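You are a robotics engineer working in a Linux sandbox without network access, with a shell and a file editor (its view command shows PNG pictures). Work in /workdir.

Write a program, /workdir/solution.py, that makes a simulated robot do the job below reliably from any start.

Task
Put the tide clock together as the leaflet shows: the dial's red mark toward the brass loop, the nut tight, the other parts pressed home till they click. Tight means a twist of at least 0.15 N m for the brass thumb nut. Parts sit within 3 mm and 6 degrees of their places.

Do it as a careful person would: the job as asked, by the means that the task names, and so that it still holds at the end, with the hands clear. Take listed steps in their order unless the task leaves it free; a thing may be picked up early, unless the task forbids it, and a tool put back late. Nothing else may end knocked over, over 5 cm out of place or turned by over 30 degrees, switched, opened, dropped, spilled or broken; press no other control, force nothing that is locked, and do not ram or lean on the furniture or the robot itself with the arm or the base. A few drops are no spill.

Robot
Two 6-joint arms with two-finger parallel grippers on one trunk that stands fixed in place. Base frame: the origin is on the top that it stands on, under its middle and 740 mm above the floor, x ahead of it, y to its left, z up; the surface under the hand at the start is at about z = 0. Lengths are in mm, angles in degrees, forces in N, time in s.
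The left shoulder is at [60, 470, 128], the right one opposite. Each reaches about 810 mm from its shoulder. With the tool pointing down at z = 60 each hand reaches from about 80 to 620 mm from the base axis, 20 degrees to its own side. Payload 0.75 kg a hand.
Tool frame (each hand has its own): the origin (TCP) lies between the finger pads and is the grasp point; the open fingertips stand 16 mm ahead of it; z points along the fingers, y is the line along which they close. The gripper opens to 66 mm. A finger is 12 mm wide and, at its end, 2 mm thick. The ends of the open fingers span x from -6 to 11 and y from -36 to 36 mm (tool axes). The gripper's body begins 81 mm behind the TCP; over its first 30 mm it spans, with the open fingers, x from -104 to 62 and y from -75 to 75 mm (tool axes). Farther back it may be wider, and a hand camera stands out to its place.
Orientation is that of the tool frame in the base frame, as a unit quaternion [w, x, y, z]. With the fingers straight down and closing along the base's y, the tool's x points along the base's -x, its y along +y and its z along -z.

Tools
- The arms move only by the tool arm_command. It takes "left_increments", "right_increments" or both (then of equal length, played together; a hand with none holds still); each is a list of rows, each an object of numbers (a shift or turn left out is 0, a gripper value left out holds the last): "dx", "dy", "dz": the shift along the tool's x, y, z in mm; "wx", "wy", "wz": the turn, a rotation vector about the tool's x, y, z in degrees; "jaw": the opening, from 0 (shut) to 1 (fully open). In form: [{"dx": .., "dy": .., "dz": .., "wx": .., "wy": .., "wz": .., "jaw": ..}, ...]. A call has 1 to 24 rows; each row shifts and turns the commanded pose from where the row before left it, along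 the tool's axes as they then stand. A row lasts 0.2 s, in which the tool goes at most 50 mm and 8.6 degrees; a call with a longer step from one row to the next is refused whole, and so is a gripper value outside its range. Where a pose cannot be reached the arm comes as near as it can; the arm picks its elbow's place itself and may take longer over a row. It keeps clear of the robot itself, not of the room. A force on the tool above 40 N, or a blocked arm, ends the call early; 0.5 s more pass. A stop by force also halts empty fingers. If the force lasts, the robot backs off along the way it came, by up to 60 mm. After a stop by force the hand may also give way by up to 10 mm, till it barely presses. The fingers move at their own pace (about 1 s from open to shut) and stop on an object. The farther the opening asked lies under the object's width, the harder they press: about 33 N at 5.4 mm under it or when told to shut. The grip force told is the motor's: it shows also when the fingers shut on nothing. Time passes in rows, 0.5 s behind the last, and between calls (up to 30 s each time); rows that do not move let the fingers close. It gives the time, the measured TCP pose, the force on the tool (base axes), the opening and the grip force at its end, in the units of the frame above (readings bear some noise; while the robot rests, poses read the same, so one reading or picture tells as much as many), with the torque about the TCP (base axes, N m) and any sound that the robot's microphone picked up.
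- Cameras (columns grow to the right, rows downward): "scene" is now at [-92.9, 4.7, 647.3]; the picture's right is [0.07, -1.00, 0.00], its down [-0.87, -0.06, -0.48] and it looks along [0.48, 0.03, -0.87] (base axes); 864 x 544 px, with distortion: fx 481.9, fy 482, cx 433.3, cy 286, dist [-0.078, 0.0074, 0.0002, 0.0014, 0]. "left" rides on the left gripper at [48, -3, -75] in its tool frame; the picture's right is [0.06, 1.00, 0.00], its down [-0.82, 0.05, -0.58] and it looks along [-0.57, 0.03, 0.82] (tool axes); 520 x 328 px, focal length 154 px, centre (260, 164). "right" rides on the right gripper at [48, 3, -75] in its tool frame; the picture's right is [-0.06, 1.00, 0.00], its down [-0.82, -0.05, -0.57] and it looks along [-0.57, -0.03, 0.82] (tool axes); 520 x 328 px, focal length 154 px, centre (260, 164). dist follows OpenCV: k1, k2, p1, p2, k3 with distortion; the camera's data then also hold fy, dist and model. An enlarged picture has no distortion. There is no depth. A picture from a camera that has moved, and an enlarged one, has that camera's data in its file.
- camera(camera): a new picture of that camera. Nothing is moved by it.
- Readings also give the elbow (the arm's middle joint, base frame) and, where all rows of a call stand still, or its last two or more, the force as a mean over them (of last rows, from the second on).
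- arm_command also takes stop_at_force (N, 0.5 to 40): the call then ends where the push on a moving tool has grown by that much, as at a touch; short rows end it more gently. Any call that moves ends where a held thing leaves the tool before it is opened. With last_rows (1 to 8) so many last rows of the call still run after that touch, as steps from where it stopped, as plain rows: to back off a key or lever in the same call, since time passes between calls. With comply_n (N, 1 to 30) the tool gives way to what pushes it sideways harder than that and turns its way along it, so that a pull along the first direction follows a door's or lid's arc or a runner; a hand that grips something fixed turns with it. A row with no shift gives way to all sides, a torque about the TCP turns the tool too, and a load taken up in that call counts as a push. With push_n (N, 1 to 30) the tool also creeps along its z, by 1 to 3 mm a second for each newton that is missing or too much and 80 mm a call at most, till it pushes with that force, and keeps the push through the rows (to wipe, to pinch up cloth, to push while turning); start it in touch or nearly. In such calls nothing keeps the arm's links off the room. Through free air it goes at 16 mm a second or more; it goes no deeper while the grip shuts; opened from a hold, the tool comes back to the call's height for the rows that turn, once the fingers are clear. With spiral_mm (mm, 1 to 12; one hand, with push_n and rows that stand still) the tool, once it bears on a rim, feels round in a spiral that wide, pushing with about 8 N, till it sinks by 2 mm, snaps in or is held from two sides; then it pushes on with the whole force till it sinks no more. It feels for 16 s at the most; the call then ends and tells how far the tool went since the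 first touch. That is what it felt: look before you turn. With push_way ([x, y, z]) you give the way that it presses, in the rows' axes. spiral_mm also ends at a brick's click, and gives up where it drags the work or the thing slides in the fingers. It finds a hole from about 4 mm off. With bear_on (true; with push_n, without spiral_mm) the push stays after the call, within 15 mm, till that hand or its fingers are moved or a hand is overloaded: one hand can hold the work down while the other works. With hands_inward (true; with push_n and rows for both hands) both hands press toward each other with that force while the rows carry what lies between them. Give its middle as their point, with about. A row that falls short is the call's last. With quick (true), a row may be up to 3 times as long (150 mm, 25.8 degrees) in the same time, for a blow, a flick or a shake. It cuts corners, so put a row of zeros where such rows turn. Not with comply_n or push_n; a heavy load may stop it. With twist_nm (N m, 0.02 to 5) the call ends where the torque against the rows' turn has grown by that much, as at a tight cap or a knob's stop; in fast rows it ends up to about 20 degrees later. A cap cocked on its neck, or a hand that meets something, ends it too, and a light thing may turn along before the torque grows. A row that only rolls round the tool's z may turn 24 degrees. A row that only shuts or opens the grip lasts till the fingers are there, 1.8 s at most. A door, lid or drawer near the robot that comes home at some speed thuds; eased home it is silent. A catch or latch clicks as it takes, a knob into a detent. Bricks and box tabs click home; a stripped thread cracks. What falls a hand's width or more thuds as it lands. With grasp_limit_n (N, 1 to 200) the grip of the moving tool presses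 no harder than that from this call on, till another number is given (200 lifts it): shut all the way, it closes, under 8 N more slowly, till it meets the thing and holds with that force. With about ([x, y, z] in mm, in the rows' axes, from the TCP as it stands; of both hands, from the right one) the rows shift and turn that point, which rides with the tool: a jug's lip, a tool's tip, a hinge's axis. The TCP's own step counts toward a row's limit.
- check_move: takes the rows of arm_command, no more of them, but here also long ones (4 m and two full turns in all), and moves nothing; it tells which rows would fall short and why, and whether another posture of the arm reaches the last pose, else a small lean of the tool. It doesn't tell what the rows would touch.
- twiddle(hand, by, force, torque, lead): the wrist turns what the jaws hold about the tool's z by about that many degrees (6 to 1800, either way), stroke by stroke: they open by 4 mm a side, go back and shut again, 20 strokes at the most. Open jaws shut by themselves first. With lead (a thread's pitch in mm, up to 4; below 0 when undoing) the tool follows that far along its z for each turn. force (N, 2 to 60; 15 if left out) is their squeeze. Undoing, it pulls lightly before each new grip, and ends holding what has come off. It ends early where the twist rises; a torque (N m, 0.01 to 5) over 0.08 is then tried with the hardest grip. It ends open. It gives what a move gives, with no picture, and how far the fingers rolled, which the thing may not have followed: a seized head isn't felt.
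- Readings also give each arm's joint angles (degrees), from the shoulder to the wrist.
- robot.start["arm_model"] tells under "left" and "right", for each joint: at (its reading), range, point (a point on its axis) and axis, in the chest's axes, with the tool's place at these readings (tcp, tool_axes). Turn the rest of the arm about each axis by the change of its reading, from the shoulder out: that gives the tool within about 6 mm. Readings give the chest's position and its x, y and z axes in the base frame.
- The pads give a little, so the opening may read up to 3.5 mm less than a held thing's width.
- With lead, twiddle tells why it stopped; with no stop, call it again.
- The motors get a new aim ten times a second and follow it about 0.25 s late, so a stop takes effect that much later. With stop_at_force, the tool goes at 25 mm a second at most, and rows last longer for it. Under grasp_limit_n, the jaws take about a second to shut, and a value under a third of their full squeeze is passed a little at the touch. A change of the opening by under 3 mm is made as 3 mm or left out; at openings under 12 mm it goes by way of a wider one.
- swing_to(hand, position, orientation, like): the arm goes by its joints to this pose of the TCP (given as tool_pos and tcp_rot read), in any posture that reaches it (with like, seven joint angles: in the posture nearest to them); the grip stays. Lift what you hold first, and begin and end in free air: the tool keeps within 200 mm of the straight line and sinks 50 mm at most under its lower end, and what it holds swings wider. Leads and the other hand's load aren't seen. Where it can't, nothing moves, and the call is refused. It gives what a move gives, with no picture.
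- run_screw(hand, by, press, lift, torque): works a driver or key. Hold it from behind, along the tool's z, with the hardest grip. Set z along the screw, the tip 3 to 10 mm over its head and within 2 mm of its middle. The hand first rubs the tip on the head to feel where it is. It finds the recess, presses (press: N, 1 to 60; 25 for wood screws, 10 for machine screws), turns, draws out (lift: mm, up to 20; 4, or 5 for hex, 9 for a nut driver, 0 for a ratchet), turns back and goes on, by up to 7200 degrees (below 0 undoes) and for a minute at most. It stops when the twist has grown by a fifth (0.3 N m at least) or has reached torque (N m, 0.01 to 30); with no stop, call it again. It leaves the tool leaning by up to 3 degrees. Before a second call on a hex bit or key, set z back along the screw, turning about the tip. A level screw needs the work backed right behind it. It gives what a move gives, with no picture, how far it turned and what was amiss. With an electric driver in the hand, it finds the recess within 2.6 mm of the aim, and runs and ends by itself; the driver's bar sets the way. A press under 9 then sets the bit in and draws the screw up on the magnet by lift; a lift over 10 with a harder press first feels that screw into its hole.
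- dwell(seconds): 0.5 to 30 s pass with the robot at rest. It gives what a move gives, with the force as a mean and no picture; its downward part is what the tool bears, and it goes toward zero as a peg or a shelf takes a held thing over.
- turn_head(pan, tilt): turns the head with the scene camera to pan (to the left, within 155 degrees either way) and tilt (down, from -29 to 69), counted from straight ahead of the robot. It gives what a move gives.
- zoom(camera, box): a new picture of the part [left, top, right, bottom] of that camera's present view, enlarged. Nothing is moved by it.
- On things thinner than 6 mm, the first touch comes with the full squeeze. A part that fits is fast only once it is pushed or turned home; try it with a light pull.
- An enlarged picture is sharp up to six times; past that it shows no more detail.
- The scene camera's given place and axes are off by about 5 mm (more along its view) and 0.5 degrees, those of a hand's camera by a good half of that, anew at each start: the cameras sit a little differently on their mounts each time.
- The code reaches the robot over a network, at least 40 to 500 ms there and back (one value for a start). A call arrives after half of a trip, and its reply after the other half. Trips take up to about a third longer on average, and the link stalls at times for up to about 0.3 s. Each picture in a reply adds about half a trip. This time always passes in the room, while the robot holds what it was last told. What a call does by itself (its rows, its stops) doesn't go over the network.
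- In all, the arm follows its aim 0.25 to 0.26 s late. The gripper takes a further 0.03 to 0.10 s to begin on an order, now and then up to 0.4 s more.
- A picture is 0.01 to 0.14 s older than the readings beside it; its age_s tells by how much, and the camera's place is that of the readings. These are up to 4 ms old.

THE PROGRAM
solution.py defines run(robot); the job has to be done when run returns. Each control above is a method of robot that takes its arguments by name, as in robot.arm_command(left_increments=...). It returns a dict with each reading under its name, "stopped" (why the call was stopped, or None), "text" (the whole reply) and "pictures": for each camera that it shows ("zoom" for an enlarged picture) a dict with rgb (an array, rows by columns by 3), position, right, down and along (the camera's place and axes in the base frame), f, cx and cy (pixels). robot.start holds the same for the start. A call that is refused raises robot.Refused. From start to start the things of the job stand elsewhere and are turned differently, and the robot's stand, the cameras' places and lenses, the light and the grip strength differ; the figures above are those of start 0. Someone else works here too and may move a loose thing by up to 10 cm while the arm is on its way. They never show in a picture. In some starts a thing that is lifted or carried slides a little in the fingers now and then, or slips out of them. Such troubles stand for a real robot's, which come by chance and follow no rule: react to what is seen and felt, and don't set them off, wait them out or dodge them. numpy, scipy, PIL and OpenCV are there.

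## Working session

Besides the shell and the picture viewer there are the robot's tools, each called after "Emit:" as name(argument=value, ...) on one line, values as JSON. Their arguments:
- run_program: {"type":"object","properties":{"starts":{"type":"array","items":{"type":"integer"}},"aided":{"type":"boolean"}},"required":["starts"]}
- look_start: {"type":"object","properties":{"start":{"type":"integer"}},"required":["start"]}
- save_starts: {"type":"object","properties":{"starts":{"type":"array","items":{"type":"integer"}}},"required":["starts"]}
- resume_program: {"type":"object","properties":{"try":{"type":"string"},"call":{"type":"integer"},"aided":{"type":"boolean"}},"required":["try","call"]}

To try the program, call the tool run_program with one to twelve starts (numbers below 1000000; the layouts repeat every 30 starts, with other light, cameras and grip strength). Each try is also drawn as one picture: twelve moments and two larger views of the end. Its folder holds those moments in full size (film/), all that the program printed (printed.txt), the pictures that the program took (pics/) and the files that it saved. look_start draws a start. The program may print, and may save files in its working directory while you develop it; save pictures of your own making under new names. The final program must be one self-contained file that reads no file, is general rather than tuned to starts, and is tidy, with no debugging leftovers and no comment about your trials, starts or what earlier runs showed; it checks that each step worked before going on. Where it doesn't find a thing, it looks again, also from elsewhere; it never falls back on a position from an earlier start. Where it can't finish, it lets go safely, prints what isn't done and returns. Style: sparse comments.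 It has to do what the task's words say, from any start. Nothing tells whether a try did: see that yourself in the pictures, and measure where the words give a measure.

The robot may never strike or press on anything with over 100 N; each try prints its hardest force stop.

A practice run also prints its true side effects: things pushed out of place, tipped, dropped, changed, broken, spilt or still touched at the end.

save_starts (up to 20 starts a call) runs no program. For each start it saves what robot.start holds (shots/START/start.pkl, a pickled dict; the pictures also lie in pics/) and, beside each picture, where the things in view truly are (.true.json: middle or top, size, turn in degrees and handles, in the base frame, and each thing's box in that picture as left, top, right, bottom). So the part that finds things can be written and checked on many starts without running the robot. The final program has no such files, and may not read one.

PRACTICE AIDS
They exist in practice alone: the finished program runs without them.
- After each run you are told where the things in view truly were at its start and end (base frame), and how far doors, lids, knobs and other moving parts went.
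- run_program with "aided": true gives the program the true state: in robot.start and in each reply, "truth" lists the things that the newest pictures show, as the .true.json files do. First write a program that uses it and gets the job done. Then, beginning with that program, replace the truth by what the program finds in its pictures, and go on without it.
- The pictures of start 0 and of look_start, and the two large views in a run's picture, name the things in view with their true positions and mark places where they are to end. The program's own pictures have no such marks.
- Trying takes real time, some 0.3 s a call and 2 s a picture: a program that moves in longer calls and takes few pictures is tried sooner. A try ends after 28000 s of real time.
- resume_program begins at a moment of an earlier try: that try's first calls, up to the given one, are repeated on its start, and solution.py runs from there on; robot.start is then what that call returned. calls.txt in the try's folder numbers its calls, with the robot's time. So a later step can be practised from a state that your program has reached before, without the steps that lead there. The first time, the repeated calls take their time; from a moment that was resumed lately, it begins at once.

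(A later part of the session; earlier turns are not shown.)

Emit:
run_program(starts=[270,271,273,274,276,277,279,280,283,286,288,289])

```text
start 270: the program ran to its end; ended at 802 s after 510 calls; force stops 0; side effects: none; picture: runs/053_start270/film.png
truly, at the start (base frame, mm): tide clock case middle [371.0, 64.0, 21.0], turned -87.0 degrees; tide dial middle [378.0, 294.0, 6.0], turned -119.0 degrees; clock cell middle [201.0, 32.0, 7.0], turned 15.0 degrees; clock movement middle [200.0, 293.0, 23.0], turned 37.0 degrees; brass thumb nut middle [216.0, 166.0, 4.0], turned -1.0 degrees; red clock hand middle [118.0, -179.0, 6.0], turned -65.0 degrees; blue clock rim middle [376.0, -156.0, 9.0], turned -80.0 degrees; cell cradle middle [205.0, -65.0, 7.0], turned -90.0 degrees; green hopper middle [405.0, -325.0, 25.0], turned -90.0 degrees; white sleeve middle [310.0, -340.0, 11.0], turned -90.0 degrees; grounds tray middle [210.0, -359.0, 19.0], turned -180.0 degrees; leaflet middle [589.0, 70.0, 133.0], turned -90.0 degrees; cone burr middle [320.0, -420.0, 13.0], turned -90.0 degrees; ring burr middle [410.0, -420.0, 10.0], turned -90.0 degrees; table mill box middle [370.0, -540.0, 95.0], turned -90.0 degrees
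truly, at the end (base frame, mm): tide clock case middle [364.0, 68.0, 21.0], turned -87.0 degrees; tide dial middle [349.0, 67.0, 35.0], turned -86.0 degrees; clock cell middle [399.0, 70.0, 20.0], turned -86.0 degrees; clock movement middle [349.0, 67.0, 35.0], turned 3.0 degrees; brass thumb nut middle [349.0, 67.0, 45.0], turned 99.0 degrees; red clock hand middle [368.0, 69.0, 57.0], turned -87.0 degrees; blue clock rim middle [349.0, 67.0, 45.0], turned -86.0 degrees; grounds tray middle [210.0, -359.0, 19.0], turned -180.0 degrees; white sleeve middle [310.0, -340.0, 11.0], turned -90.0 degrees; cone burr middle [320.0, -420.0, 13.0], turned -90.0 degrees; green hopper middle [405.0, -325.0, 25.0], turned -90.0 degrees; ring burr middle [410.0, -420.0, 10.0], turned -90.0 degrees; cell cradle middle [205.0, -65.0, 7.0], turned -90.0 degrees; table mill box middle [370.0, -540.0, 95.0], turned -90.0 degrees
undone []

start 271: the program ran to its end; ended at 745 s after 559 calls; force stops 0; side effects: none; picture: runs/053_start271/film.png
truly, at the start (base frame, mm): tide clock case middle [397.0, 29.0, 21.0], turned -84.0 degrees; tide dial middle [421.0, 236.0, 6.0], turned -87.0 degrees; clock cell middle [212.0, 41.0, 7.0], turned -95.0 degrees; clock movement middle [204.0, 126.0, 23.0], turned -161.0 degrees; brass thumb nut middle [82.0, 247.0, 4.0], turned 74.0 degrees; red clock hand middle [161.0, -167.0, 6.0], turned -77.0 degrees; blue clock rim middle [397.0, -216.0, 9.0], turned -86.0 degrees; cell cradle middle [255.0, -115.0, 7.0], turned -90.0 degrees; leaflet middle [626.0, 49.0, 133.0], turned -88.0 degrees; green hopper middle [455.0, -375.0, 25.0], turned -90.0 degrees; white sleeve middle [360.0, -390.0, 11.0], turned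 -90.0 degrees; grounds tray middle [260.0, -409.0, 19.0], turned -180.0 degrees; cone burr middle [370.0, -470.0, 13.0], turned -90.0 degrees; ring burr middle [460.0, -470.0, 10.0], turned -90.0 degrees
truly, at the end (base frame, mm): tide clock case middle [395.0, 31.0, 21.0], turned -84.0 degrees; tide dial middle [380.0, 30.0, 35.0], turned -84.0 degrees; clock cell middle [430.0, 35.0, 20.0], turned -83.0 degrees; clock movement middle [380.0, 29.0, 35.0], turned -174.0 degrees; brass thumb nut middle [380.0, 29.0, 45.0], turned -172.0 degrees; red clock hand middle [398.0, 32.0, 57.0], turned -84.0 degrees; blue clock rim middle [380.0, 29.0, 45.0], turned -91.0 degrees; grounds tray middle [260.0, -409.0, 19.0], turned -180.0 degrees; white sleeve middle [360.0, -390.0, 11.0], turned -90.0 degrees; cell cradle middle [255.0, -115.0, 7.0], turned -90.0 degrees; cone burr middle [370.0, -470.0, 13.0], turned -90.0 degrees; green hopper middle [455.0, -375.0, 25.0], turned -90.0 degrees; ring burr middle [460.0, -470.0, 10.0], turned -90.0 degrees; table mill box middle [420.0, -590.0, 95.0], turned -90.0 degrees
undone []

start 273: the program ran to its end; ended at 654 s after 480 calls; force stops 0; side effects: none; picture: runs/053_start273/film.png
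truly, at the start (base frame, mm): tide clock case middle [348.0, 89.0, 21.0], turned -81.0 degrees; tide dial middle [380.0, 390.0, 6.0], turned 22.0 degrees; clock cell middle [119.0, 189.0, 7.0], turned -149.0 degrees; clock movement middle [286.0, 241.0, 23.0], turned -140.0 degrees; brass thumb nut middle [99.0, -3.0, 4.0], turned -82.0 degrees; red clock hand middle [148.0, -189.0, 6.0], turned 86.0 degrees; blue clock rim middle [341.0, -163.0, 9.0], turned -84.0 degrees; cell cradle middle [205.0, -65.0, 7.0], turned -90.0 degrees; leaflet middle [589.0, 70.0, 133.0], turned -90.0 degrees; green hopper middle [405.0, -325.0, 25.0], turned -90.0 degrees; white sleeve middle [310.0, -340.0, 11.0], turned -90.0 degrees; grounds tray middle [210.0, -359.0, 19.0], turned -180.0 degrees; cone burr middle [320.0, -420.0, 13.0], turned -90.0 degrees; ring burr middle [410.0, -420.0, 10.0], turned -90.0 degrees
truly, at the end (base frame, mm): tide clock case middle [346.0, 89.0, 21.0], turned -80.0 degrees; tide dial middle [331.0, 87.0, 35.0], turned -80.0 degrees; clock movement middle [331.0, 87.0, 35.0], turned -170.0 degrees; brass thumb nut middle [331.0, 87.0, 45.0], turned -32.0 degrees; red clock hand middle [350.0, 90.0, 57.0], turned -80.0 degrees; blue clock rim middle [331.0, 87.0, 45.0], turned -84.0 degrees; grounds tray middle [210.0, -359.0, 19.0], turned -180.0 degrees; white sleeve middle [310.0, -340.0, 11.0], turned -90.0 degrees; cone burr middle [320.0, -420.0, 13.0], turned -90.0 degrees; green hopper middle [405.0, -325.0, 25.0], turned -90.0 degrees; ring burr middle [410.0, -420.0, 10.0], turned -90.0 degrees; cell cradle middle [205.0, -65.0, 7.0], turned -90.0 degrees; table mill box middle [370.0, -540.0, 95.0], turned -90.0 degrees
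undone []

start 274: the program ran to its end; ended at 1584 s after 1114 calls; force stops 0; side effects: none; picture: runs/053_start274/film.png
truly, at the start (base frame, mm): tide clock case middle [343.0, 142.0, 21.0], turned -105.0 degrees; tide dial middle [261.0, 506.0, 6.0], turned -48.0 degrees; clock cell middle [276.0, 359.0, 7.0], turned -88.0 degrees; clock movement middle [350.0, 347.0, 23.0], turned 108.0 degrees; brass thumb nut middle [111.0, 272.0, 4.0], turned 174.0 degrees; red clock hand middle [118.0, 32.0, 6.0], turned 166.0 degrees; blue clock rim middle [343.0, -116.0, 9.0], turned 89.0 degrees; cell cradle middle [205.0, -15.0, 7.0], turned -90.0 degrees; leaflet middle [577.0, 69.0, 133.0], turned -89.0 degrees; green hopper middle [405.0, -275.0, 25.0], turned -90.0 degrees; white sleeve middle [310.0, -290.0, 11.0], turned -90.0 degrees; grounds tray middle [210.0, -309.0, 19.0], turned -180.0 degrees; cone burr middle [320.0, -370.0, 13.0], turned -90.0 degrees; ring burr middle [410.0, -370.0, 10.0], turned -90.0 degrees
truly, at the end (base frame, mm): tide clock case middle [365.0, 190.0, 21.0], turned -109.0 degrees; tide dial middle [352.0, 194.0, 35.0], turned -108.0 degrees; clock cell middle [399.0, 178.0, 20.0], turned -108.0 degrees; clock movement middle [351.0, 194.0, 35.0], turned 72.0 degrees; brass thumb nut middle [351.0, 194.0, 45.0], turned -43.0 degrees; red clock hand middle [369.0, 188.0, 57.0], turned -108.0 degrees; blue clock rim middle [351.0, 194.0, 46.0], turned 69.0 degrees; grounds tray middle [210.0, -309.0, 19.0], turned -180.0 degrees; white sleeve middle [310.0, -290.0, 11.0], turned -90.0 degrees; cone burr middle [320.0, -370.0, 13.0], turned -90.0 degrees; green hopper middle [405.0, -275.0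, 25.0], turned -90.0 degrees; table mill box middle [370.0, -490.0, 95.0], turned -90.0 degrees; ring burr middle [410.0, -370.0, 10.0], turned -90.0 degrees; cell cradle middle [205.0, -15.0, 7.0], turned -90.0 degrees
undone ['rim']

start 276: the program ran to its end; ended at 695 s after 591 calls; force stops 0; side effects: none; picture: runs/053_start276/film.png
truly, at the start (base frame, mm): tide clock case middle [402.0, 28.0, 21.0], turned -91.0 degrees; tide dial middle [338.0, 226.0, 6.0], turned -95.0 degrees; clock cell middle [194.0, -143.0, 7.0], turned 37.0 degrees; clock movement middle [229.0, -9.0, 23.0], turned 111.0 degrees; brass thumb nut middle [134.0, 253.0, 4.0], turned 28.0 degrees; red clock hand middle [236.0, -240.0, 6.0], turned 150.0 degrees; blue clock rim middle [402.0, -194.0, 9.0], turned -95.0 degrees; cell cradle middle [255.0, -115.0, 7.0], turned -90.0 degrees; green hopper middle [455.0, -375.0, 25.0], turned -90.0 degrees; white sleeve middle [360.0, -390.0, 11.0], turned -90.0 degrees; grounds tray middle [260.0, -409.0, 19.0], turned -180.0 degrees; leaflet middle [639.0, 20.0, 133.0], turned -90.0 degrees; cone burr middle [370.0, -470.0, 13.0], turned -90.0 degrees; ring burr middle [460.0, -470.0, 10.0], turned -90.0 degrees; table mill box middle [420.0, -590.0, 95.0], turned -90.0 degrees
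truly, at the end (base frame, mm): tide clock case middle [396.0, 36.0, 21.0], turned -92.0 degrees; tide dial middle [381.0, 36.0, 35.0], turned -91.0 degrees; clock movement middle [381.0, 37.0, 35.0], turned 179.0 degrees; brass thumb nut middle [381.0, 37.0, 45.0], turned 142.0 degrees; red clock hand middle [400.0, 36.0, 57.0], turned -91.0 degrees; blue clock rim middle [381.0, 37.0, 45.0], turned -107.0 degrees; grounds tray middle [260.0, -409.0, 19.0], turned -180.0 degrees; white sleeve middle [360.0, -390.0, 11.0], turned -90.0 degrees; cell cradle middle [255.0, -115.0, 7.0], turned -90.0 degrees; cone burr middle [370.0, -470.0, 13.0], turned -90.0 degrees; green hopper middle [455.0, -375.0, 25.0], turned -90.0 degrees; ring burr middle [460.0, -470.0, 10.0], turned -90.0 degrees; table mill box middle [420.0, -590.0, 95.0], turned -90.0 degrees
undone []

start 277: the program ran to its end; ended at 727 s after 586 calls; force stops 0; side effects: none; picture: runs/053_start277/film.png
truly, at the start (base frame, mm): tide clock case middle [361.0, 85.0, 21.0], turned -94.0 degrees; tide dial middle [335.0, 306.0, 6.0], turned -140.0 degrees; clock cell middle [158.0, 34.0, 7.0], turned -124.0 degrees; clock movement middle [131.0, 199.0, 23.0], turned -166.0 degrees; brass thumb nut middle [81.0, 105.0, 4.0], turned -92.0 degrees; red clock hand middle [66.0, -83.0, 6.0], turned 98.0 degrees; blue clock rim middle [374.0, -148.0, 9.0], turned -87.0 degrees; cell cradle middle [205.0, -65.0, 7.0], turned -90.0 degrees; leaflet middle [589.0, 70.0, 133.0], turned -90.0 degrees; green hopper middle [405.0, -325.0, 25.0], turned -90.0 degrees; white sleeve middle [310.0, -340.0, 11.0], turned -90.0 degrees; grounds tray middle [210.0, -359.0, 19.0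], turned -180.0 degrees; cone burr middle [320.0, -420.0, 13.0], turned -90.0 degrees; ring burr middle [410.0, -420.0, 10.0], turned -90.0 degrees
truly, at the end (base frame, mm): tide clock case middle [358.0, 89.0, 21.0], turned -94.0 degrees; tide dial middle [344.0, 90.0, 35.0], turned -94.0 degrees; brass thumb nut middle [343.0, 90.0, 45.0], turned 11.0 degrees; red clock hand middle [362.0, 88.0, 57.0], turned -94.0 degrees; blue clock rim middle [343.0, 90.0, 45.0], turned -82.0 degrees; grounds tray middle [210.0, -359.0, 19.0], turned -180.0 degrees; white sleeve middle [310.0, -340.0, 11.0], turned -90.0 degrees; cone burr middle [320.0, -420.0, 13.0], turned -90.0 degrees; green hopper middle [405.0, -325.0, 25.0], turned -90.0 degrees; ring burr middle [410.0, -420.0, 10.0], turned -90.0 degrees; cell cradle middle [205.0, -65.0, 7.0], turned -90.0 degrees; table mill box middle [370.0, -540.0, 95.0], turned -90.0 degrees
undone []

start 279: the program ran to its end; ended at 649 s after 552 calls; force stops 0; side effects: none; picture: runs/053_start279/film.png
truly, at the start (base frame, mm): tide clock case middle [373.0, 153.0, 21.0], turned -16.0 degrees; tide dial middle [373.0, 387.0, 6.0], turned 62.0 degrees; clock cell middle [162.0, 47.0, 7.0], turned -109.0 degrees; clock movement middle [157.0, 256.0, 23.0], turned 138.0 degrees; brass thumb nut middle [228.0, 74.0, 4.0], turned -28.0 degrees; red clock hand middle [128.0, -46.0, 6.0], turned 53.0 degrees; blue clock rim middle [403.0, -111.0, 9.0], turned -172.0 degrees; cell cradle middle [255.0, -15.0, 7.0], turned -90.0 degrees; white sleeve middle [360.0, -290.0, 11.0], turned -90.0 degrees; green hopper middle [455.0, -275.0, 25.0], turned -90.0 degrees; grounds tray middle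 [260.0, -309.0, 19.0], turned -180.0 degrees; cone burr middle [370.0, -370.0, 13.0], turned -90.0 degrees; ring burr middle [460.0, -370.0, 10.0], turned -90.0 degrees; leaflet middle [622.0, 112.0, 133.0], turned -90.0 degrees; table mill box middle [420.0, -490.0, 95.0], turned -90.0 degrees
truly, at the end (base frame, mm): tide clock case middle [372.0, 155.0, 21.0], turned -15.0 degrees; tide dial middle [367.0, 140.0, 35.0], turned -15.0 degrees; clock movement middle [368.0, 141.0, 35.0], turned 164.0 degrees; brass thumb nut middle [368.0, 141.0, 45.0], turned 78.0 degrees; red clock hand middle [373.0, 159.0, 57.0], turned -15.0 degrees; blue clock rim middle [368.0, 141.0, 45.0], turned 171.0 degrees; grounds tray middle [260.0, -309.0, 19.0], turned -180.0 degrees; white sleeve middle [360.0, -290.0, 11.0], turned -90.0 degrees; cone burr middle [370.0, -370.0, 13.0], turned -90.0 degrees; green hopper middle [455.0, -275.0, 25.0], turned -90.0 degrees; table mill box middle [420.0, -490.0, 95.0], turned -90.0 degrees; ring burr middle [460.0, -370.0, 10.0], turned -90.0 degrees; cell cradle middle [255.0, -15.0, 7.0], turned -90.0 degrees
undone []

start 280: the program ran to its end; ended at 709 s after 542 calls; force stops 0; side effects: none; picture: runs/053_start280/film.png
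truly, at the start (base frame, mm): tide clock case middle [412.0, 14.0, 21.0], turned -95.0 degrees; tide dial middle [389.0, 299.0, 6.0], turned -155.0 degrees; clock cell middle [211.0, -36.0, 7.0], turned 105.0 degrees; clock movement middle [236.0, 68.0, 23.0], turned -44.0 degrees; brass thumb nut middle [229.0, 187.0, 4.0], turned -53.0 degrees; red clock hand middle [253.0, -209.0, 6.0], turned 96.0 degrees; blue clock rim middle [403.0, -197.0, 9.0], turned -87.0 degrees; cell cradle middle [255.0, -115.0, 7.0], turned -90.0 degrees; green hopper middle [455.0, -375.0, 25.0], turned -90.0 degrees; white sleeve middle [360.0, -390.0, 11.0], turned -90.0 degrees; grounds tray middle [260.0, -409.0, 19.0], turned -180.0 degrees; cone burr middle [370.0, -470.0, 13.0], turned -90.0 degrees; leaflet middle [639.0, 20.0, 133.0], turned -90.0 degrees; ring burr middle [460.0, -470.0, 10.0], turned -90.0 degrees; table mill box middle [420.0, -590.0, 95.0], turned -90.0 degrees
truly, at the end (base frame, mm): tide clock case middle [408.0, 19.0, 21.0], turned -96.0 degrees; tide dial middle [393.0, 21.0, 35.0], turned -96.0 degrees; clock cell middle [443.0, 15.0, 20.0], turned -95.0 degrees; clock movement middle [393.0, 20.0, 35.0], turned -96.0 degrees; brass thumb nut middle [393.0, 20.0, 45.0], turned 48.0 degrees; red clock hand middle [412.0, 18.0, 57.0], turned -97.0 degrees; blue clock rim middle [393.0, 20.0, 45.0], turned -83.0 degrees; grounds tray middle [260.0, -409.0, 19.0], turned -180.0 degrees; white sleeve middle [360.0, -390.0, 11.0], turned -90.0 degrees; cell cradle middle [255.0, -115.0, 7.0], turned -90.0 degrees; cone burr middle [370.0, -470.0, 13.0], turned -90.0 degrees; green hopper middle [455.0, -375.0, 25.0], turned -90.0 degrees; ring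 burr middle [460.0, -470.0, 10.0], turned -90.0 degrees; table mill box middle [420.0, -590.0, 95.0], turned -90.0 degrees
undone []

start 283: the program ran to its end; ended at 655 s after 568 calls; force stops 0; side effects: none; picture: runs/053_start283/film.png
truly, at the start (base frame, mm): tide clock case middle [348.0, 100.0, 21.0], turned -93.0 degrees; tide dial middle [301.0, 341.0, 6.0], turned -114.0 degrees; clock cell middle [218.0, -199.0, 7.0], turned 80.0 degrees; clock movement middle [116.0, 320.0, 23.0], turned 103.0 degrees; brass thumb nut middle [155.0, 41.0, 4.0], turned 9.0 degrees; red clock hand middle [155.0, 194.0, 6.0], turned -59.0 degrees; blue clock rim middle [344.0, -155.0, 9.0], turned -91.0 degrees; green hopper middle [405.0, -325.0, 25.0], turned -90.0 degrees; white sleeve middle [310.0, -340.0, 11.0], turned -90.0 degrees; cell cradle middle [205.0, -65.0, 7.0], turned -90.0 degrees; grounds tray middle [210.0, -359.0, 19.0], turned -180.0 degrees; ring burr middle [410.0, -420.0, 10.0], turned -90.0 degrees; cone burr middle [320.0, -420.0, 13.0], turned -90.0 degrees; leaflet middle [566.0, 48.0, 133.0], turned -90.0 degrees; table mill box middle [370.0, -540.0, 95.0], turned -90.0 degrees; leaflet middle [589.0, -540.0, 133.0], turned -90.0 degrees
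truly, at the end (base frame, mm): tide clock case middle [347.0, 102.0, 21.0], turned -93.0 degrees; tide dial middle [333.0, 102.0, 35.0], turned -93.0 degrees; clock cell middle [383.0, 100.0, 21.0], turned -93.0 degrees; clock movement middle [332.0, 102.0, 35.0], turned 87.0 degrees; brass thumb nut middle [332.0, 102.0, 45.0], turned 144.0 degrees; red clock hand middle [351.0, 101.0, 57.0], turned -93.0 degrees; blue clock rim middle [332.0, 102.0, 45.0], turned -102.0 degrees; grounds tray middle [210.0, -359.0, 19.0], turned -180.0 degrees; white sleeve middle [310.0, -340.0, 11.0], turned -90.0 degrees; cone burr middle [320.0, -420.0, 13.0], turned -90.0 degrees; green hopper middle [405.0, -325.0, 25.0], turned -90.0 degrees; ring burr middle [410.0, -420.0, 10.0], turned -90.0 degrees; cell cradle middle [205.0, -65.0, 7.0], turned -90.0 degrees; table mill box middle [370.0, -540.0, 95.0], turned -90.0 degrees
undone []

start 286: the program ran to its end; ended at 691 s after 525 calls; force stops 1, the hardest at 40 N; side effects: none; picture: runs/053_start286/film.png
truly, at the start (base frame, mm): tide clock case middle [400.0, 37.0, 21.0], turned 179.0 degrees; tide dial middle [313.0, 339.0, 6.0], turned -118.0 degrees; clock cell middle [116.0, -181.0, 7.0], turned 130.0 degrees; clock movement middle [244.0, 119.0, 23.0], turned 21.0 degrees; brass thumb nut middle [173.0, 185.0, 4.0], turned 58.0 degrees; red clock hand middle [183.0, 7.0, 6.0], turned 121.0 degrees; blue clock rim middle [383.0, -189.0, 9.0], turned -91.0 degrees; cell cradle middle [255.0, -115.0, 7.0], turned -90.0 degrees; leaflet middle [618.0, -15.0, 133.0], turned -88.0 degrees; white sleeve middle [360.0, -390.0, 11.0], turned -90.0 degrees; grounds tray middle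 [260.0, -409.0, 19.0], turned -180.0 degrees; green hopper middle [455.0, -375.0, 25.0], turned -90.0 degrees
truly, at the end (base frame, mm): tide clock case middle [396.0, 40.0, 21.0], turned 179.0 degrees; tide dial middle [396.0, 55.0, 35.0], turned 179.0 degrees; clock movement middle [396.0, 55.0, 35.0], turned -1.0 degrees; brass thumb nut middle [396.0, 55.0, 45.0], turned 166.0 degrees; red clock hand middle [395.0, 36.0, 57.0], turned 179.0 degrees; blue clock rim middle [396.0, 55.0, 45.0], turned -92.0 degrees; grounds tray middle [260.0, -409.0, 19.0], turned -180.0 degrees; white sleeve middle [360.0, -390.0, 11.0], turned -90.0 degrees; cell cradle middle [255.0, -115.0, 7.0], turned -90.0 degrees; cone burr middle [370.0, -470.0, 13.0], turned -90.0 degrees; green hopper middle [455.0, -375.0, 25.0], turned -90.0 degrees; ring burr middle [460.0, -470.0, 10.0], turned -90.0 degrees; table mill box middle [420.0, -590.0, 95.0], turned -90.0 degrees
undone []

start 288: the program ran to its end; ended at 728 s after 556 calls; force stops 0; side effects: none; picture: runs/053_start288/film.png
truly, at the start (base frame, mm): tide clock case middle [368.0, 81.0, 21.0], turned -94.0 degrees; tide dial middle [420.0, 270.0, 6.0], turned -90.0 degrees; clock cell middle [197.0, -95.0, 7.0], turned 174.0 degrees; clock movement middle [192.0, 171.0, 23.0], turned -82.0 degrees; brass thumb nut middle [444.0, 386.0, 4.0], turned -18.0 degrees; red clock hand middle [137.0, 38.0, 6.0], turned 141.0 degrees; blue clock rim middle [394.0, -115.0, 9.0], turned -89.0 degrees; cell cradle middle [255.0, -65.0, 7.0], turned -90.0 degrees; green hopper middle [455.0, -325.0, 25.0], turned -90.0 degrees; leaflet middle [622.0, 92.0, 133.0], turned -93.0 degrees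; white sleeve middle [360.0, -340.0, 11.0], turned -90.0 degrees; grounds tray middle [260.0, -359.0, 19.0], turned -180.0 degrees; cone burr middle [370.0, -420.0, 13.0], turned -90.0 degrees; ring burr middle [460.0, -420.0, 10.0], turned -90.0 degrees
truly, at the end (base frame, mm): tide clock case middle [365.0, 86.0, 21.0], turned -93.0 degrees; tide dial middle [351.0, 86.0, 35.0], turned -93.0 degrees; clock cell middle [401.0, 84.0, 20.0], turned -93.0 degrees; clock movement middle [350.0, 87.0, 35.0], turned -93.0 degrees; brass thumb nut middle [350.0, 87.0, 45.0], turned 56.0 degrees; red clock hand middle [369.0, 86.0, 57.0], turned -93.0 degrees; blue clock rim middle [350.0, 87.0, 45.0], turned -102.0 degrees; grounds tray middle [260.0, -359.0, 19.0], turned -180.0 degrees; white sleeve middle [360.0, -340.0, 11.0], turned -90.0 degrees; cone burr middle [370.0, -420.0, 13.0], turned -90.0 degrees; green hopper middle [455.0, -325.0, 25.0], turned -90.0 degrees; cell cradle middle [255.0, -65.0, 7.0], turned -90.0 degrees; ring burr middle [460.0, -420.0, 10.0], turned -90.0 degrees; table mill box middle [420.0, -540.0, 95.0], turned -90.0 degrees
undone []

start 289: the program ran to its end; ended at 777 s after 612 calls; force stops 0; side effects: none; picture: runs/053_start289/film.png
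truly, at the start (base frame, mm): tide clock case middle [413.0, 11.0, 21.0], turned -90.0 degrees; tide dial middle [334.0, 196.0, 6.0], turned -172.0 degrees; clock cell middle [220.0, -47.0, 7.0], turned -58.0 degrees; clock movement middle [252.0, 31.0, 23.0], turned 15.0 degrees; brass thumb nut middle [316.0, 345.0, 4.0], turned -49.0 degrees; red clock hand middle [106.0, -34.0, 6.0], turned 60.0 degrees; blue clock rim middle [416.0, -189.0, 9.0], turned -89.0 degrees; cell cradle middle [255.0, -115.0, 7.0], turned -90.0 degrees; leaflet middle [639.0, 20.0, 133.0], turned -90.0 degrees; green hopper middle [455.0, -375.0, 25.0], turned -90.0 degrees; white sleeve middle [360.0, -390.0, 11.0], turned -90.0 degrees; grounds tray middle [260.0, -409.0, 19.0], turned -180.0 degrees; cone burr middle [370.0, -470.0, 13.0], turned -90.0 degrees; ring burr middle [460.0, -470.0, 10.0], turned -90.0 degrees
truly, at the end (base frame, mm): tide clock case middle [412.0, 13.0, 21.0], turned -91.0 degrees; tide dial middle [397.0, 12.0, 35.0], turned -90.0 degrees; clock movement middle [397.0, 13.0, 35.0], turned 90.0 degrees; brass thumb nut middle [397.0, 13.0, 45.0], turned 4.0 degrees; red clock hand middle [416.0, 13.0, 57.0], turned -91.0 degrees; blue clock rim middle [397.0, 13.0, 45.0], turned -99.0 degrees; grounds tray middle [260.0, -409.0, 19.0], turned -180.0 degrees; white sleeve middle [360.0, -390.0, 11.0], turned -90.0 degrees; cell cradle middle [255.0, -115.0, 7.0], turned -90.0 degrees; cone burr middle [370.0, -470.0, 13.0], turned -90.0 degrees; green hopper middle [455.0, -375.0, 25.0], turned -90.0 degrees; ring burr middle [460.0, -470.0, 10.0], turned -90.0 degrees; table mill box middle [420.0, -590.0, 95.0], turned -90.0 degrees
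undone []
```

```bash
cd /workdir && grep -E "^(cell|movement|dial|nut|hand|rim):" runs/053_*/log.txt; cat show.sh; ls runs/053_start274 | head -30; wc -l runs/053_start274/log.txt
```

```text
runs/053_start271/log.txt:dial: the dial isn't where it was
runs/053_start274/log.txt:cell: the case isn't where it was
runs/053_start274/log.txt:nut: stopped in row 6 (left hand): the held thing left the tool; the commanded pose is now the measured one
runs/053_start274/log.txt:rim: the case isn't where it was
runs/053_start274/log.txt:rim: the case isn't where it was
runs/053_start274/log.txt:rim: the case isn't where it was
runs/053_start274/log.txt:rim: the case isn't where it was
runs/053_start274/log.txt:rim: the case isn't where it was
runs/053_start274/log.txt:rim: the case isn't where it was
runs/053_start274/log.txt:rim: the case isn't where it was
runs/053_start274/log.txt:rim: the case isn't where it was
runs/053_start274/log.txt:rim: the case isn't where it was
runs/053_start274/log.txt:rim: the case isn't where it was
runs/053_start274/log.txt:rim: the case isn't where it was
runs/053_start274/log.txt:rim: the case isn't where it was
runs/053_start274/log.txt:rim: the case isn't where it was
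runs/053_start274/log.txt:rim: the case isn't where it was
runs/053_start274/log.txt:rim: the case isn't where it was
runs/053_start274/log.txt:rim: the case isn't where it was
runs/053_start277/log.txt:movement: the movement isn't where it was
runs/053_start277/log.txt:movement: stopped in row 5 (left hand): the held thing left the tool; the commanded pose is now the measured one
runs/053_start279/log.txt:nut: stopped in row 4 (left hand): the held thing left the tool; the commanded pose is now the measured one
runs/053_start279/log.txt:rim: stopped in row 4 (left hand): the held thing left the tool; the commanded pose is now the measured one
runs/053_start286/log.txt:nut: stopped in row 3 (left hand): the force on the tool passed its limit at 40 N (the readings are from after the stop); the commanded pose is now the measured one
runs/053_start289/log.txt:nut: stopped in row 4 (left hand): the held thing left the tool; the commanded pose is now the measured one
grep -v "probe BAD\|check_move" $1/log.txt | awk '/  plan /{if(p++<1)print;next} /=====/{p=0} 1' | grep -v "  step \|## \|   look\|held True\|=====" | cut -c1-150
L001.jpg
L002.jpg
L003.jpg
L004.jpg
L005.jpg
L006.jpg
L007.jpg
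L008.jpg
L009.jpg
L010.jpg
L011.jpg
L012.jpg
L013.jpg
L014.jpg
L015.jpg
L016.jpg
L017.jpg
L018.jpg
L019.jpg
L020.jpg
L021.jpg
L022.jpg
L023.jpg
L024.jpg
L025.jpg
L026.jpg
L027.jpg
L028.jpg
L029.jpg
L030.jpg
1138 runs/053_start274/log.txt
```

```bash
cd /workdir && cat dbg.py && cat src/f_arm.py
```

```text
import pickle,time,builtins,sys
LOG=open('log.txt','w') if 'OFFLINE' not in globals() else sys.stdout
def print(*a): builtins.print(*a,file=LOG,flush=True)
np.set_printoptions(precision=2,suppress=True,linewidth=200)
NAMES=dict(case='tide clock case',dial='tide dial',cell='clock cell',movement='clock movement',nut='brass thumb nut',hand='red clock hand',rim='blue clock rim')
def true_pose(things,name):
    t=[t for t in things or [] if t['name']==NAMES[name]]
    if not t: return None
    t=t[0]; T=frame((t['centre'][0],t['centre'][1],t['foot_top_z'][0]),yaw=t['yaw'])
    return T@frame((0,{'case':-15,'hand':-19}.get(name,0),0))
def six(d): return '[%s | %s]'%(' '.join('%.1f'%v for v in d[:3]),' '.join('%.1f'%v for v in np.degrees(d[3:])))
class D: opts=[]; inmatch=False; pic=0; count=0; n=0; truth=None; t=0; job=None; draw=True
REC=[]
def _measure(self,eye,view,part,_m=Bench.measure):
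    D.last=found=_m(self,eye,view,part); found.off=offset(found.T,part.T); found.chi=self.belief.surprise(part,eye,found) if len(found.met) else 0
    D.opts.append(found)
    if not D.inmatch: report(self,eye,view,part,found,found.support>.6,'probe')
    return found
def _match(self,eye,view,part,slips=(),_m=Bench.match):
    D.opts=[]; D.inmatch=True
    rec=dict(call=D.pic,eye=eye.name,camT=eye.T,tool=eye.arm.T if eye.arm else None,holder=part.parent.T if isinstance(part.parent,Arm) else None,mask=cv2.imencode('.png',view.mask)[1],part=part.name,closed=self.dial.fast,T=part.T,cov=self.belief.doubt(part,eye),
             others=[(o.name,o.T) for o in self.parts if o is not part and o.known],slips=bool(slips),truth=[t for t in D.truth or [] if t['name']==NAMES[part.name]])
    got=_m(self,eye,view,part,slips); D.inmatch=False
    found=got or max(D.opts,key=lambda f:f.merit)
    report(self,eye,view,part,found,bool(got),'slip%d'%D.opts.index(found) if D.opts.index(found) else '')
    rec.update(n=D.count,found=found.T,support=found.support,good=bool(got)); REC.append(rec)
    return got
def report(self,eye,view,part,found,good,note):
    D.count+=1
    tr=[t for t in D.truth or [] if t['name']==NAMES[part.name]]
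    print('    look',D.count,eye.name,part.name,'sup %.2f mark %.2f n %d chi %.0f'%(found.support,found.share(part.mark,-1),len(found.met),found.chi),six(found.off),'at',np.round(found.T[:3,3],1),'%.1f tilt %.0f'%(yaw_of(found.T),tilt_of(found.T)),note,'' if good else 'BAD',
          *(['TRUE',np.round(true_pose(tr,part.name)[:3,3]),tr[0]['yaw'],tr[0]['tilt']] if tr else []))
    if D.draw:
        im=view.rgb.astype(np.uint8).copy(); im[view.mask>0]=im[view.mask>0]*.8+[0,40,40]
        P,uv,n,k=view.outline(part.shape,found.T,self.others(part))
        if len(P):
            d,w=view.edges(uv,n,k,max(2,0.6*view.scale(found.T[:3,3])))
            for p,dd,ww in zip(uv,d,w): cv2.circle(im,(int(round(p[0]*16)),int(round(p[1]*16))),18,(0,255,0) if ww>.15 and abs(dd)<1.5 else (255,0,255),-1,cv2.LINE_AA,4)
        cv2.putText(im,'%d %s %.2f'%(D.count,part.name,found.support),(4,16),0,.55,(255,255,0) if good else (255,0,0),2)
        cv2.imwrite('L%03d.jpg'%D.count,im[...,::-1],[cv2.IMWRITE_JPEG_QUALITY,80])
Bench.measure=_measure; Bench.match=_match
KNOWN=('stops so far','time_s','left_','right_','chest','head pan','left joints','right joints')
def extra(r): return ' / '.join(l for l in r['text'].split('\n') if l and not l.startswith(KNOWN))
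def _call(self,control,_c=Link.__call__,**kw):
    o=_c(self,control,**kw); D.n+=1; D.t=o.get('time_s',D.t)
    if control in('zoom','camera'): D.truth=o.get('truth'); D.pic=D.n
    if (control not in('zoom','camera') or 'heard' in o['text']) and extra(o) and 'every row' not in o['text']: print('    >>',D.n,control,extra(o)[:300])
    return o
Link.__call__=_call
def trace(cls,*names):
    for name in names:
        def f(self,*a,_f=getattr(cls,name),_n=name,**k):
            print('  ##',_n,*[getattr(x,'name',getattr(x,'side','')) for x in a],'call',D.n,'t %.0f'%D.t)
            return _f(self,*a,**k)
        setattr(cls,name,f)
trace(Bench,'survey','gauge','locate')
SKIP=('link','belief','chain','whole','shape','cloud','sole','table')
def save(J,tag):
    objs=J.belief.members+[J.scene.parent]; nm={id(m):i for i,m in enumerate(objs)}
    st=[{k:(('ref',nm[id(v)]) if id(v) in nm else v) for k,v in m.__dict__.items() if k not in SKIP} for m in objs]
    pickle.dump((J.link.start,J.belief.P,st,D.n,J.pan,J.link.clicks),open('ck_%s.pkl'%tag,'wb')); print('CHECKPOINT',tag,'call',D.n)
def restore(robot,path,cls):
    start,P,st,D.n,pan,clicks=pickle.load(open(path,'rb'))
    class R:
        Refused=robot.Refused
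        def __getattr__(s,k): return getattr(robot,k)
    r=R(); r.start=start; J=cls(r); J.belief.P=P; J.pan=pan; J.link.clicks=clicks; objs=J.belief.members+[J.scene.parent]
    for m,d in zip(objs,st):
        for k,v in d.items():
            if k not in SKIP: setattr(m,k,objs[v[1]] if isinstance(v,tuple) and v[:1]==('ref',) else v)
    for a in J.arms: a.checked={}
    if J.dial.fast: J.case.close()
    J.link('dwell',seconds=0.5)
    return J
trace(Job,'sweep','pick','set_down','insert','press','release','withdraw','screw','stroke','take_nut','fasten_nut','bring','approach','align')
def _advance(self,part,_f=Job.advance):
    D.job=self; pickle.dump(REC,open('rec.pkl','wb')); print('=====',part.name,part.tries); save(self,'%s%d'%(part.name,part.tries)); _f(self,part)
    if part.fast: print('  DONE',part.name,'miss',np.array(self.miss(part)),'call',D.n,'t %.0f'%D.t,'real %.0f'%(time.time()-T0))
Job.advance=_advance; T0=time.time()
def _plan(self,part,start,targets,clear,_f=Planner.plan):
    p=_f(self,part,start,targets,clear)
    print('    plan',part.name,np.round(start[:2,3]),'->',np.round(targets[0][:2,3]),'cost %.1f'%p.cost,*([p.arm.side,'lean %.0f %.0f'%(180-tilt_of(start@p.grip),180-tilt_of(p.target@p.grip)),'twists',[round(p.arm.sense*np.degrees(p.arm.joints(T@p.grip)[5])) for T in (start,raised(p.target,clear))],'span %.0f'%p.arm.span(raised(p.target,clear)@p.grip)] if p.arm else []))
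    return p
Planner.plan=_plan
def _step(self,goal,tip=np.eye(4),load=0.0,_f=Arm.step):
    _f(self,goal,tip,load); print('      step',D.n,self.side[0],six(offset(self.T@tip,goal)),'z %.1f'%(self.T@tip)[2,3],'F',self.force,*(['load',load] if load else []))
Arm.step=_step
def _roll(self,a,_f=Arm.roll):
    _f(self,a); print('      roll',D.n,'%.0f twist %.0f tq %.3f'%(a,self.twist,self.roll_torque),'F',self.force,'z %.1f w %.1f'%(self.T[2,3],self.opening))
Arm.roll=_roll
def _grasp(self,arm,part,T,_f=Job.grasp):
    try: _f(self,arm,part,T)
    finally: print('    grasp',part.name,arm.opening,six(offset(arm.T,T)))
Job.grasp=_grasp
def _regard(self,arm,part,_f=Job.regard):
    b=part.local; r=_f(self,arm,part); print('    held',r,six(offset(part.local,b)),'w',arm.opening); return r
Job.regard=_regard

def _leave(self,_f=Job.leave):
    _f(self); pickle.dump(REC,open('rec.pkl','wb'))
    for p in self.parts[1:]: print('  FINAL',p.name,p.fast,np.array(self.miss(p)))
    print('  FINAL calls',D.n,'t %.0f'%D.t,'real %.0f'%(time.time()-T0)); builtins.print('undone',[p.name for p in self.parts[1:] if not (p.fast and self.placed(p))])
Job.leave=_leave
class Abort(Exception): pass
def _locate(self,part,_f=Bench.locate):
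    try: _f(self,part)
    except Trouble as t:
        D.lost=getattr(D,'lost',0)+1
        if D.lost>=2: raise Abort(str(t))
        raise
Bench.locate=_locate
def run(robot):
    job=Job(robot)
    try: job.prepare(); job.assemble()
    except (Trouble,Failure,Abort) as t: print(t)
    finally: pickle.dump(REC,open('rec.pkl','wb'))
    job.leave()
def _sweeps(self,part,_f=Job.sweeps):
    L=sorted(_f(self,part),key=lambda s:s[0])
    for c,arm,a,b in L[:2]: print('    sweepplan %.1f'%c,arm.side,np.round(a[:3,3]),np.round(b[:3,3]))
    return L
Job.sweeps=_sweeps


# ---------------------------------------------------------------- arms

class Trouble(Exception):
    """A step did not work, and may be tried again."""


class Failure(Exception):
    """The job can't be finished."""


class Link:
    """The robot's controls. Every reply brings the arms up to date, and its clicks are counted."""

    def __init__(self, robot):
        self.robot, self.start, self.arms, self.clicks = robot, robot.start, [], 0

    def __call__(self, control, **arguments):
        try:
            reply = getattr(self.robot, control)(**arguments)
        except self.robot.Refused as refusal:
            raise Trouble(f"{control} was refused: {refusal}")
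        sounds = " ".join(line for line in reply["text"].split("\n") if line.startswith("heard"))
        self.clicks += "snap" in sounds or "click" in sounds
        for arm in self.arms:
            if arm.side + "_tool_pos" in reply:
                arm.read(reply)
        return reply


class Chain:
    """The kinematics of one arm."""
    JOINTS = [0, 1, 3, 4, 5, 6]

    def __init__(self, start, side):
        model, chest = start["arm_model"][side], np.array(start["chest position"])
        self.at, self.range = (np.radians(np.array(model[k], float)[self.JOINTS]) for k in ("at", "range"))
        self.points = np.array(model["point"])[self.JOINTS] + chest
        self.axes = unit(np.array(model["axis"], float)[self.JOINTS])
        self.tool = frame(model["tcp"] + chest, Rotation.from_matrix(np.transpose(model["tool_axes"])).as_matrix())

    def forward(self, q):
        """The tool's pose and its nudge for a turn of each joint."""
        T, axes, points = np.eye(4), [], []
        for axis, point, angle in zip(self.axes, self.points, q - self.at):
            axes.append(T[:3, :3] @ axis)
            points.append(apply(T, point))
            R = rot(axis * angle)
            T = T @ frame(point - R @ point, R)
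        T = T @ self.tool
        return T, np.hstack([np.cross(axes, T[:3, 3] - points), axes]).T

    def margin(self, q):
        return min((q - self.range[:, 0]).min(), (self.range[:, 1] - q).min())

    def inverse(self, goal, q):
        """The joint angles for goal that lie nearest to q, or None."""
        for _ in range(40):
            T, J = self.forward(q)
            step = np.linalg.lstsq(J, offset(goal, T), rcond=None)[0]
            q = q + step * min(1.0, 0.3 / max(np.abs(step).max(), 1e-9))
            if np.abs(step).max() < 1e-6:
                return q
        return None


class Arm:
    """Knows where the tool truly is, and moves it with allowance for the joints' friction."""
    PLAY = np.radians([0.22, 0.63, 0.37, 0.2, 0.2, 0.35])
    FINE = np.radians([0.04, 0.11, 0.15, 0.11, 0.15, 0.11])
    THRIFT = np.array([1.2, 0.8, 3.5, 0.6, 1.0, 1.5]) / np.radians(1)
    STIFFNESS = np.array([3.0, 4.1, 4.1, 0.8, 1.3, 0.5]) * 1000 / np.radians(1)
    STRAY = spread(0.35, 0.3, 0.12, 0.1)
    SPAN = 598.0
    JAW = 66.0

    def __init__(self, link, belief, side):
        self.link, self.belief, self.side = link, belief, side
        self.chain = Chain(link.start, side)
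        self.shoulder = frame(self.chain.points[1])
        self.sense = np.sign(self.chain.axes[5] @ self.chain.tool[:3, 2])
        # Errors of the joints' zeros, of the shoulder's pose, and what strays with the posture.
        self.errors, self.slot = np.zeros(18), belief.enrol(self, 18)
        belief.loosen(self.slot, np.r_[np.radians([0.8, 0.6, 0.6, 2.5, 2, 2.5]), spread(5, 2, 0.3, 0.01), self.STRAY])
        self.q, self.lag, self.checked = self.chain.at, np.zeros(6), {}
        self.read(link.start)
        self.aim = self.q
        link.arms.append(self)

    def correct(self, d):
        self.errors += d

    def stand(self):
        return nudged(self.shoulder, self.errors[6:12]) @ inv(self.shoulder)

    def jacobian(self, origin):
        J, T = np.zeros((6, len(self.belief.P))), self.T
        Jq = self.chain.forward(self.q + self.errors[:6])[1]
        tool = about(T[:3, 3], origin)
        J[:, self.slot] = np.hstack([tool @ Jq, about(self.shoulder[:3, 3], origin), tool])
        return J

    @property
    def T(self):
        return nudged(self.stand() @ self.chain.forward(self.q + self.errors[:6])[0], self.errors[12:])

    @property
    def twist(self):
        """How far the last joint has rolled the tool about its z."""
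        return self.sense * np.degrees(self.q[5])

    @property
    def roll_torque(self):
        return -self.torque @ self.told[:3, 2]

    def hover(self, p, twist=0.0):
        """The pose at p with the fingers straight down and that twist."""
        return down(p, bearing(p - self.shoulder[:3, 3]) - twist)

    def span(self, T):
        return np.linalg.norm(apply(T, (0, 0, -200)) - self.shoulder[:3, 3])

    def within_reach(self, T):
        """T, drawn toward the shoulder as far as need be."""
        way = unit((self.shoulder[:3, 3] - T[:3, 3]) * (1, 1, 0))
        poses = (frame(T[:3, 3] + d * way, T[:3, :3]) for d in range(0, 400, 4))
        return next((pose for pose in poses if self.joints(pose) is not None), T)

    def hulls(self):
        """Clouds of points round the gripper's body and the links."""
        cube = np.array([(x, y, z) for x in SIDES for y in SIDES for z in SIDES])
        wrist, shoulder = apply(self.T, (0, 0, -200)), self.shoulder[:3, 3]
        body = apply(self.T, cube * (83, 75, 35) + (-21, 0, -110))
        return [body] + [np.vstack([a + 36 * cube, b + 36 * cube])
                         for a, b in ((body.mean(0), wrist), (wrist, self.elbow), (self.elbow, shoulder))]

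    def joints(self, goal):
        """The readings at which the tool is truly at goal, or None if it can't get there."""
        goal = inv(self.stand()) @ nudged(goal, -self.errors[12:])
        if self.span(goal) > self.SPAN:
            return None
        wrist = apply(goal, (0, 0, -200)) - self.shoulder[:3, 3]
        q = np.array([self.chain.axes[0, 2] * np.arctan2(wrist[1], wrist[0]), 0.3, 1.3, 0, np.pi - 1.6, 0])
        T, J = self.chain.forward(q)
        q[5] = offset(goal, T)[3:] @ J[3:, 5]
        q = self.chain.inverse(goal, q)
        if q is None:
            return None
        q = wrap(q - self.errors[:6], 2 * np.pi)
        return q if self.chain.margin(q) > np.radians(2) else None

    def read(self, reply):
        w, x, y, z = reply[self.side + "_tcp_rot"]
        self.told = frame(reply[self.side + "_tool_pos"], Rotation.from_quat([x, y, z, w]).as_matrix())
        self.opening = reply[self.side + "_grip_width"]
        self.force, self.torque = np.array(reply[self.side + "_force"]), np.array(reply[self.side + "_ft_torque"])
        self.elbow = np.array(reply[self.side + "_elbow"])
        self.follow(self.told, np.radians(reply[self.side + "_joint angles"])[Chain.JOINTS])

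    def follow(self, told, guess):
        q = self.chain.inverse(told, guess)
        q = guess if q is None else q
        keep = np.exp(-np.linalg.norm(q - self.q) / 0.6)
        self.errors[12:] *= keep
        self.belief.loosen(slice(self.slot.stop - 6, self.slot.stop), self.STRAY * np.sqrt(1 - keep ** 2), keep)
        self.q = q

    def send(self, rows):
        """Plays rows. Where they aren't played in full, the aim is taken anew from the readings."""
        for i in range(0, len(rows), 24):
            try:
                reply = self.link("arm_command", **{self.side + "_increments": rows[i:i + 24]})
            except Trouble:
                self.aim = self.q - self.lag
                raise
            if reply["stopped"]:
                self.aim = self.q
                raise Trouble(reply["stopped"])
            if "out of reach" in reply["text"]:
                short, self.aim = np.abs(self.aim - self.q).max(), self.q - self.lag
                if short > np.radians(6):
                    raise Trouble(f"the {self.side} arm has fallen short")
                return

    def clears(self, goal):
        """Whether the tool can come down to goal without meeting the robot's own body."""
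        key, above, there = tuple(np.round(goal, 1).flat), self.joints(raised(goal, 60)), self.joints(goal)
        if key not in self.checked and above is not None and there is not None:
            rows = self.rows([self.chain.forward(q)[0] for q in (*np.linspace(self.aim, above, 4)[1:], there)])[0]
            self.checked[key] = "short" not in self.link("check_move", **{self.side + "_increments": rows})["text"]
        return self.checked.get(key, False)

    def rows(self, path):
        """Rows along a list of commanded poses, rounded as the robot rounds them."""
        T, rows = self.chain.forward(self.aim)[0], []
        for goal in path:
            step = inv(T) @ goal
            shift, turn = np.round(step[:3, 3], 1), np.round(np.degrees(rotvec(step[:3, :3])), 2)
            rows.append(row(*shift, *turn))
            T = T @ frame(shift, rot(np.radians(turn)))
        return rows, T

    def path(self, start, wish, pace):
        """Poses from the joint angles start on, in an arc round the shoulder."""
        hub = self.shoulder[:3, 3]
        a, b = (self.chain.forward(q)[0][:3, 3] - hub for q in (start, start + wish))
        turn = np.degrees(np.abs(wish[[1, 2, 4]].sum()) + np.abs(wish[[0, 3, 5]]).sum())
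        n = int(np.ceil(max(1.2 * np.linalg.norm(b - a) / pace, turn / 8, 1)))
        ends = np.array([(np.hypot(*p[:2]), np.arctan2(p[1], p[0]), p[2]) for p in (a, b)])
        poses = []
        for s in np.linspace(0, 1, n + 1):
            r, angle, z = (1 - s) * ends[0] + s * ends[1]
            R = self.chain.forward(start + s * wish)[0][:3, :3]
            poses.append(frame(hub + (r * np.cos(angle), r * np.sin(angle), z), R))
        return poses

    def glide(self, wish, pace=35.0, load=0.0):
        """Turns the joints by wish, first through their dead bands; load is a push downward on top of that."""
        before = self.q
        start = self.q - self.lag + self.PLAY * np.tanh(wish / self.FINE)
        start -= self.chain.forward(self.q)[1][2] * load / self.STIFFNESS
        path = self.path(start, wish, pace)
        rows, end = self.rows(path)
        rounding = np.linalg.lstsq(self.chain.forward(start + wish)[1], offset(end, path[-1]), rcond=None)[0]
        self.aim = start + wish + rounding
        self.send(rows + [row()])
        if not load and self.force[2] < 4:
            way = np.sign(wish) * ((self.q - before) * np.sign(wish) > np.radians(0.08)) * (np.abs(wish) > self.FINE)
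            off = np.clip(self.q - self.aim, -0.05, 0.05)
            lag = np.where(way, off + way * self.PLAY, np.clip(self.lag, off - self.PLAY, off + self.PLAY))
            self.lag += 0.8 * (lag - self.lag)

    def go(self, goal, pace=35.0):
        q = self.joints(goal)
        if q is None:
            raise Trouble(f"the {self.side} arm can't reach its goal")
        self.glide(q - self.q, pace)

    def jaws(self, opening):
        self.send([dict(jaw=float(np.clip(opening / self.JAW, 0, 1)))])

    def roll(self, angle):
        """Turns the tool about its z alone."""
        n = int(np.ceil(abs(angle) / 24)) or 1
        each = round(angle / n, 2)
        self.aim = self.aim + np.radians(n * each) * self.sense * np.eye(6)[5]
        self.send([row(wz=each)] * n)

    def step(self, goal, tip=np.eye(4), load=0.0):
        """One small move that brings tip, a pose that rides on the tool, toward goal."""
        here = self.T @ tip
        miss = offset(goal, here)
        far = np.linalg.norm(miss[3:]) > np.radians(1.5) or np.linalg.norm(miss[:3]) > 5
        scale = spread(0.5, 1.0, 0.5 if far else 1.5, 0.5)
        A = about(self.T[:3, 3], here[:3, 3]) @ self.chain.forward(self.q)[1] / scale[:, None]
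        thrift = np.diag((self.THRIFT * (0.2 if far else 1)) ** 2)
        self.glide(np.linalg.solve(A.T @ A + thrift, A.T @ (miss / scale)), 10.0, load)

    def settle(self, goal, tip=np.eye(4), within=0.5, height=1.2):
        """Steps until tip is at goal; says False if it doesn't get there or comes to bear on something."""
        blocked = 0
        for n in range(16):
            miss = offset(goal, self.T @ tip)
            square = np.linalg.norm(miss[3:]) < np.radians(1.5)
            if square and np.hypot(*miss[:2]) < within + 0.03 * n and abs(miss[2]) < height:
                return True
            blocked = blocked + 1 if self.force[2] > 5 and miss[2] < -height else 0
            if blocked == 3:
                break
            self.step(goal, tip)
        return False


def row(dx=0.0, dy=0.0, dz=0.0, wx=0.0, wy=0.0, wz=0.0):
    return dict(dx=float(dx), dy=float(dy), dz=float(dz), wx=float(wx), wy=float(wy), wz=float(wz))
```

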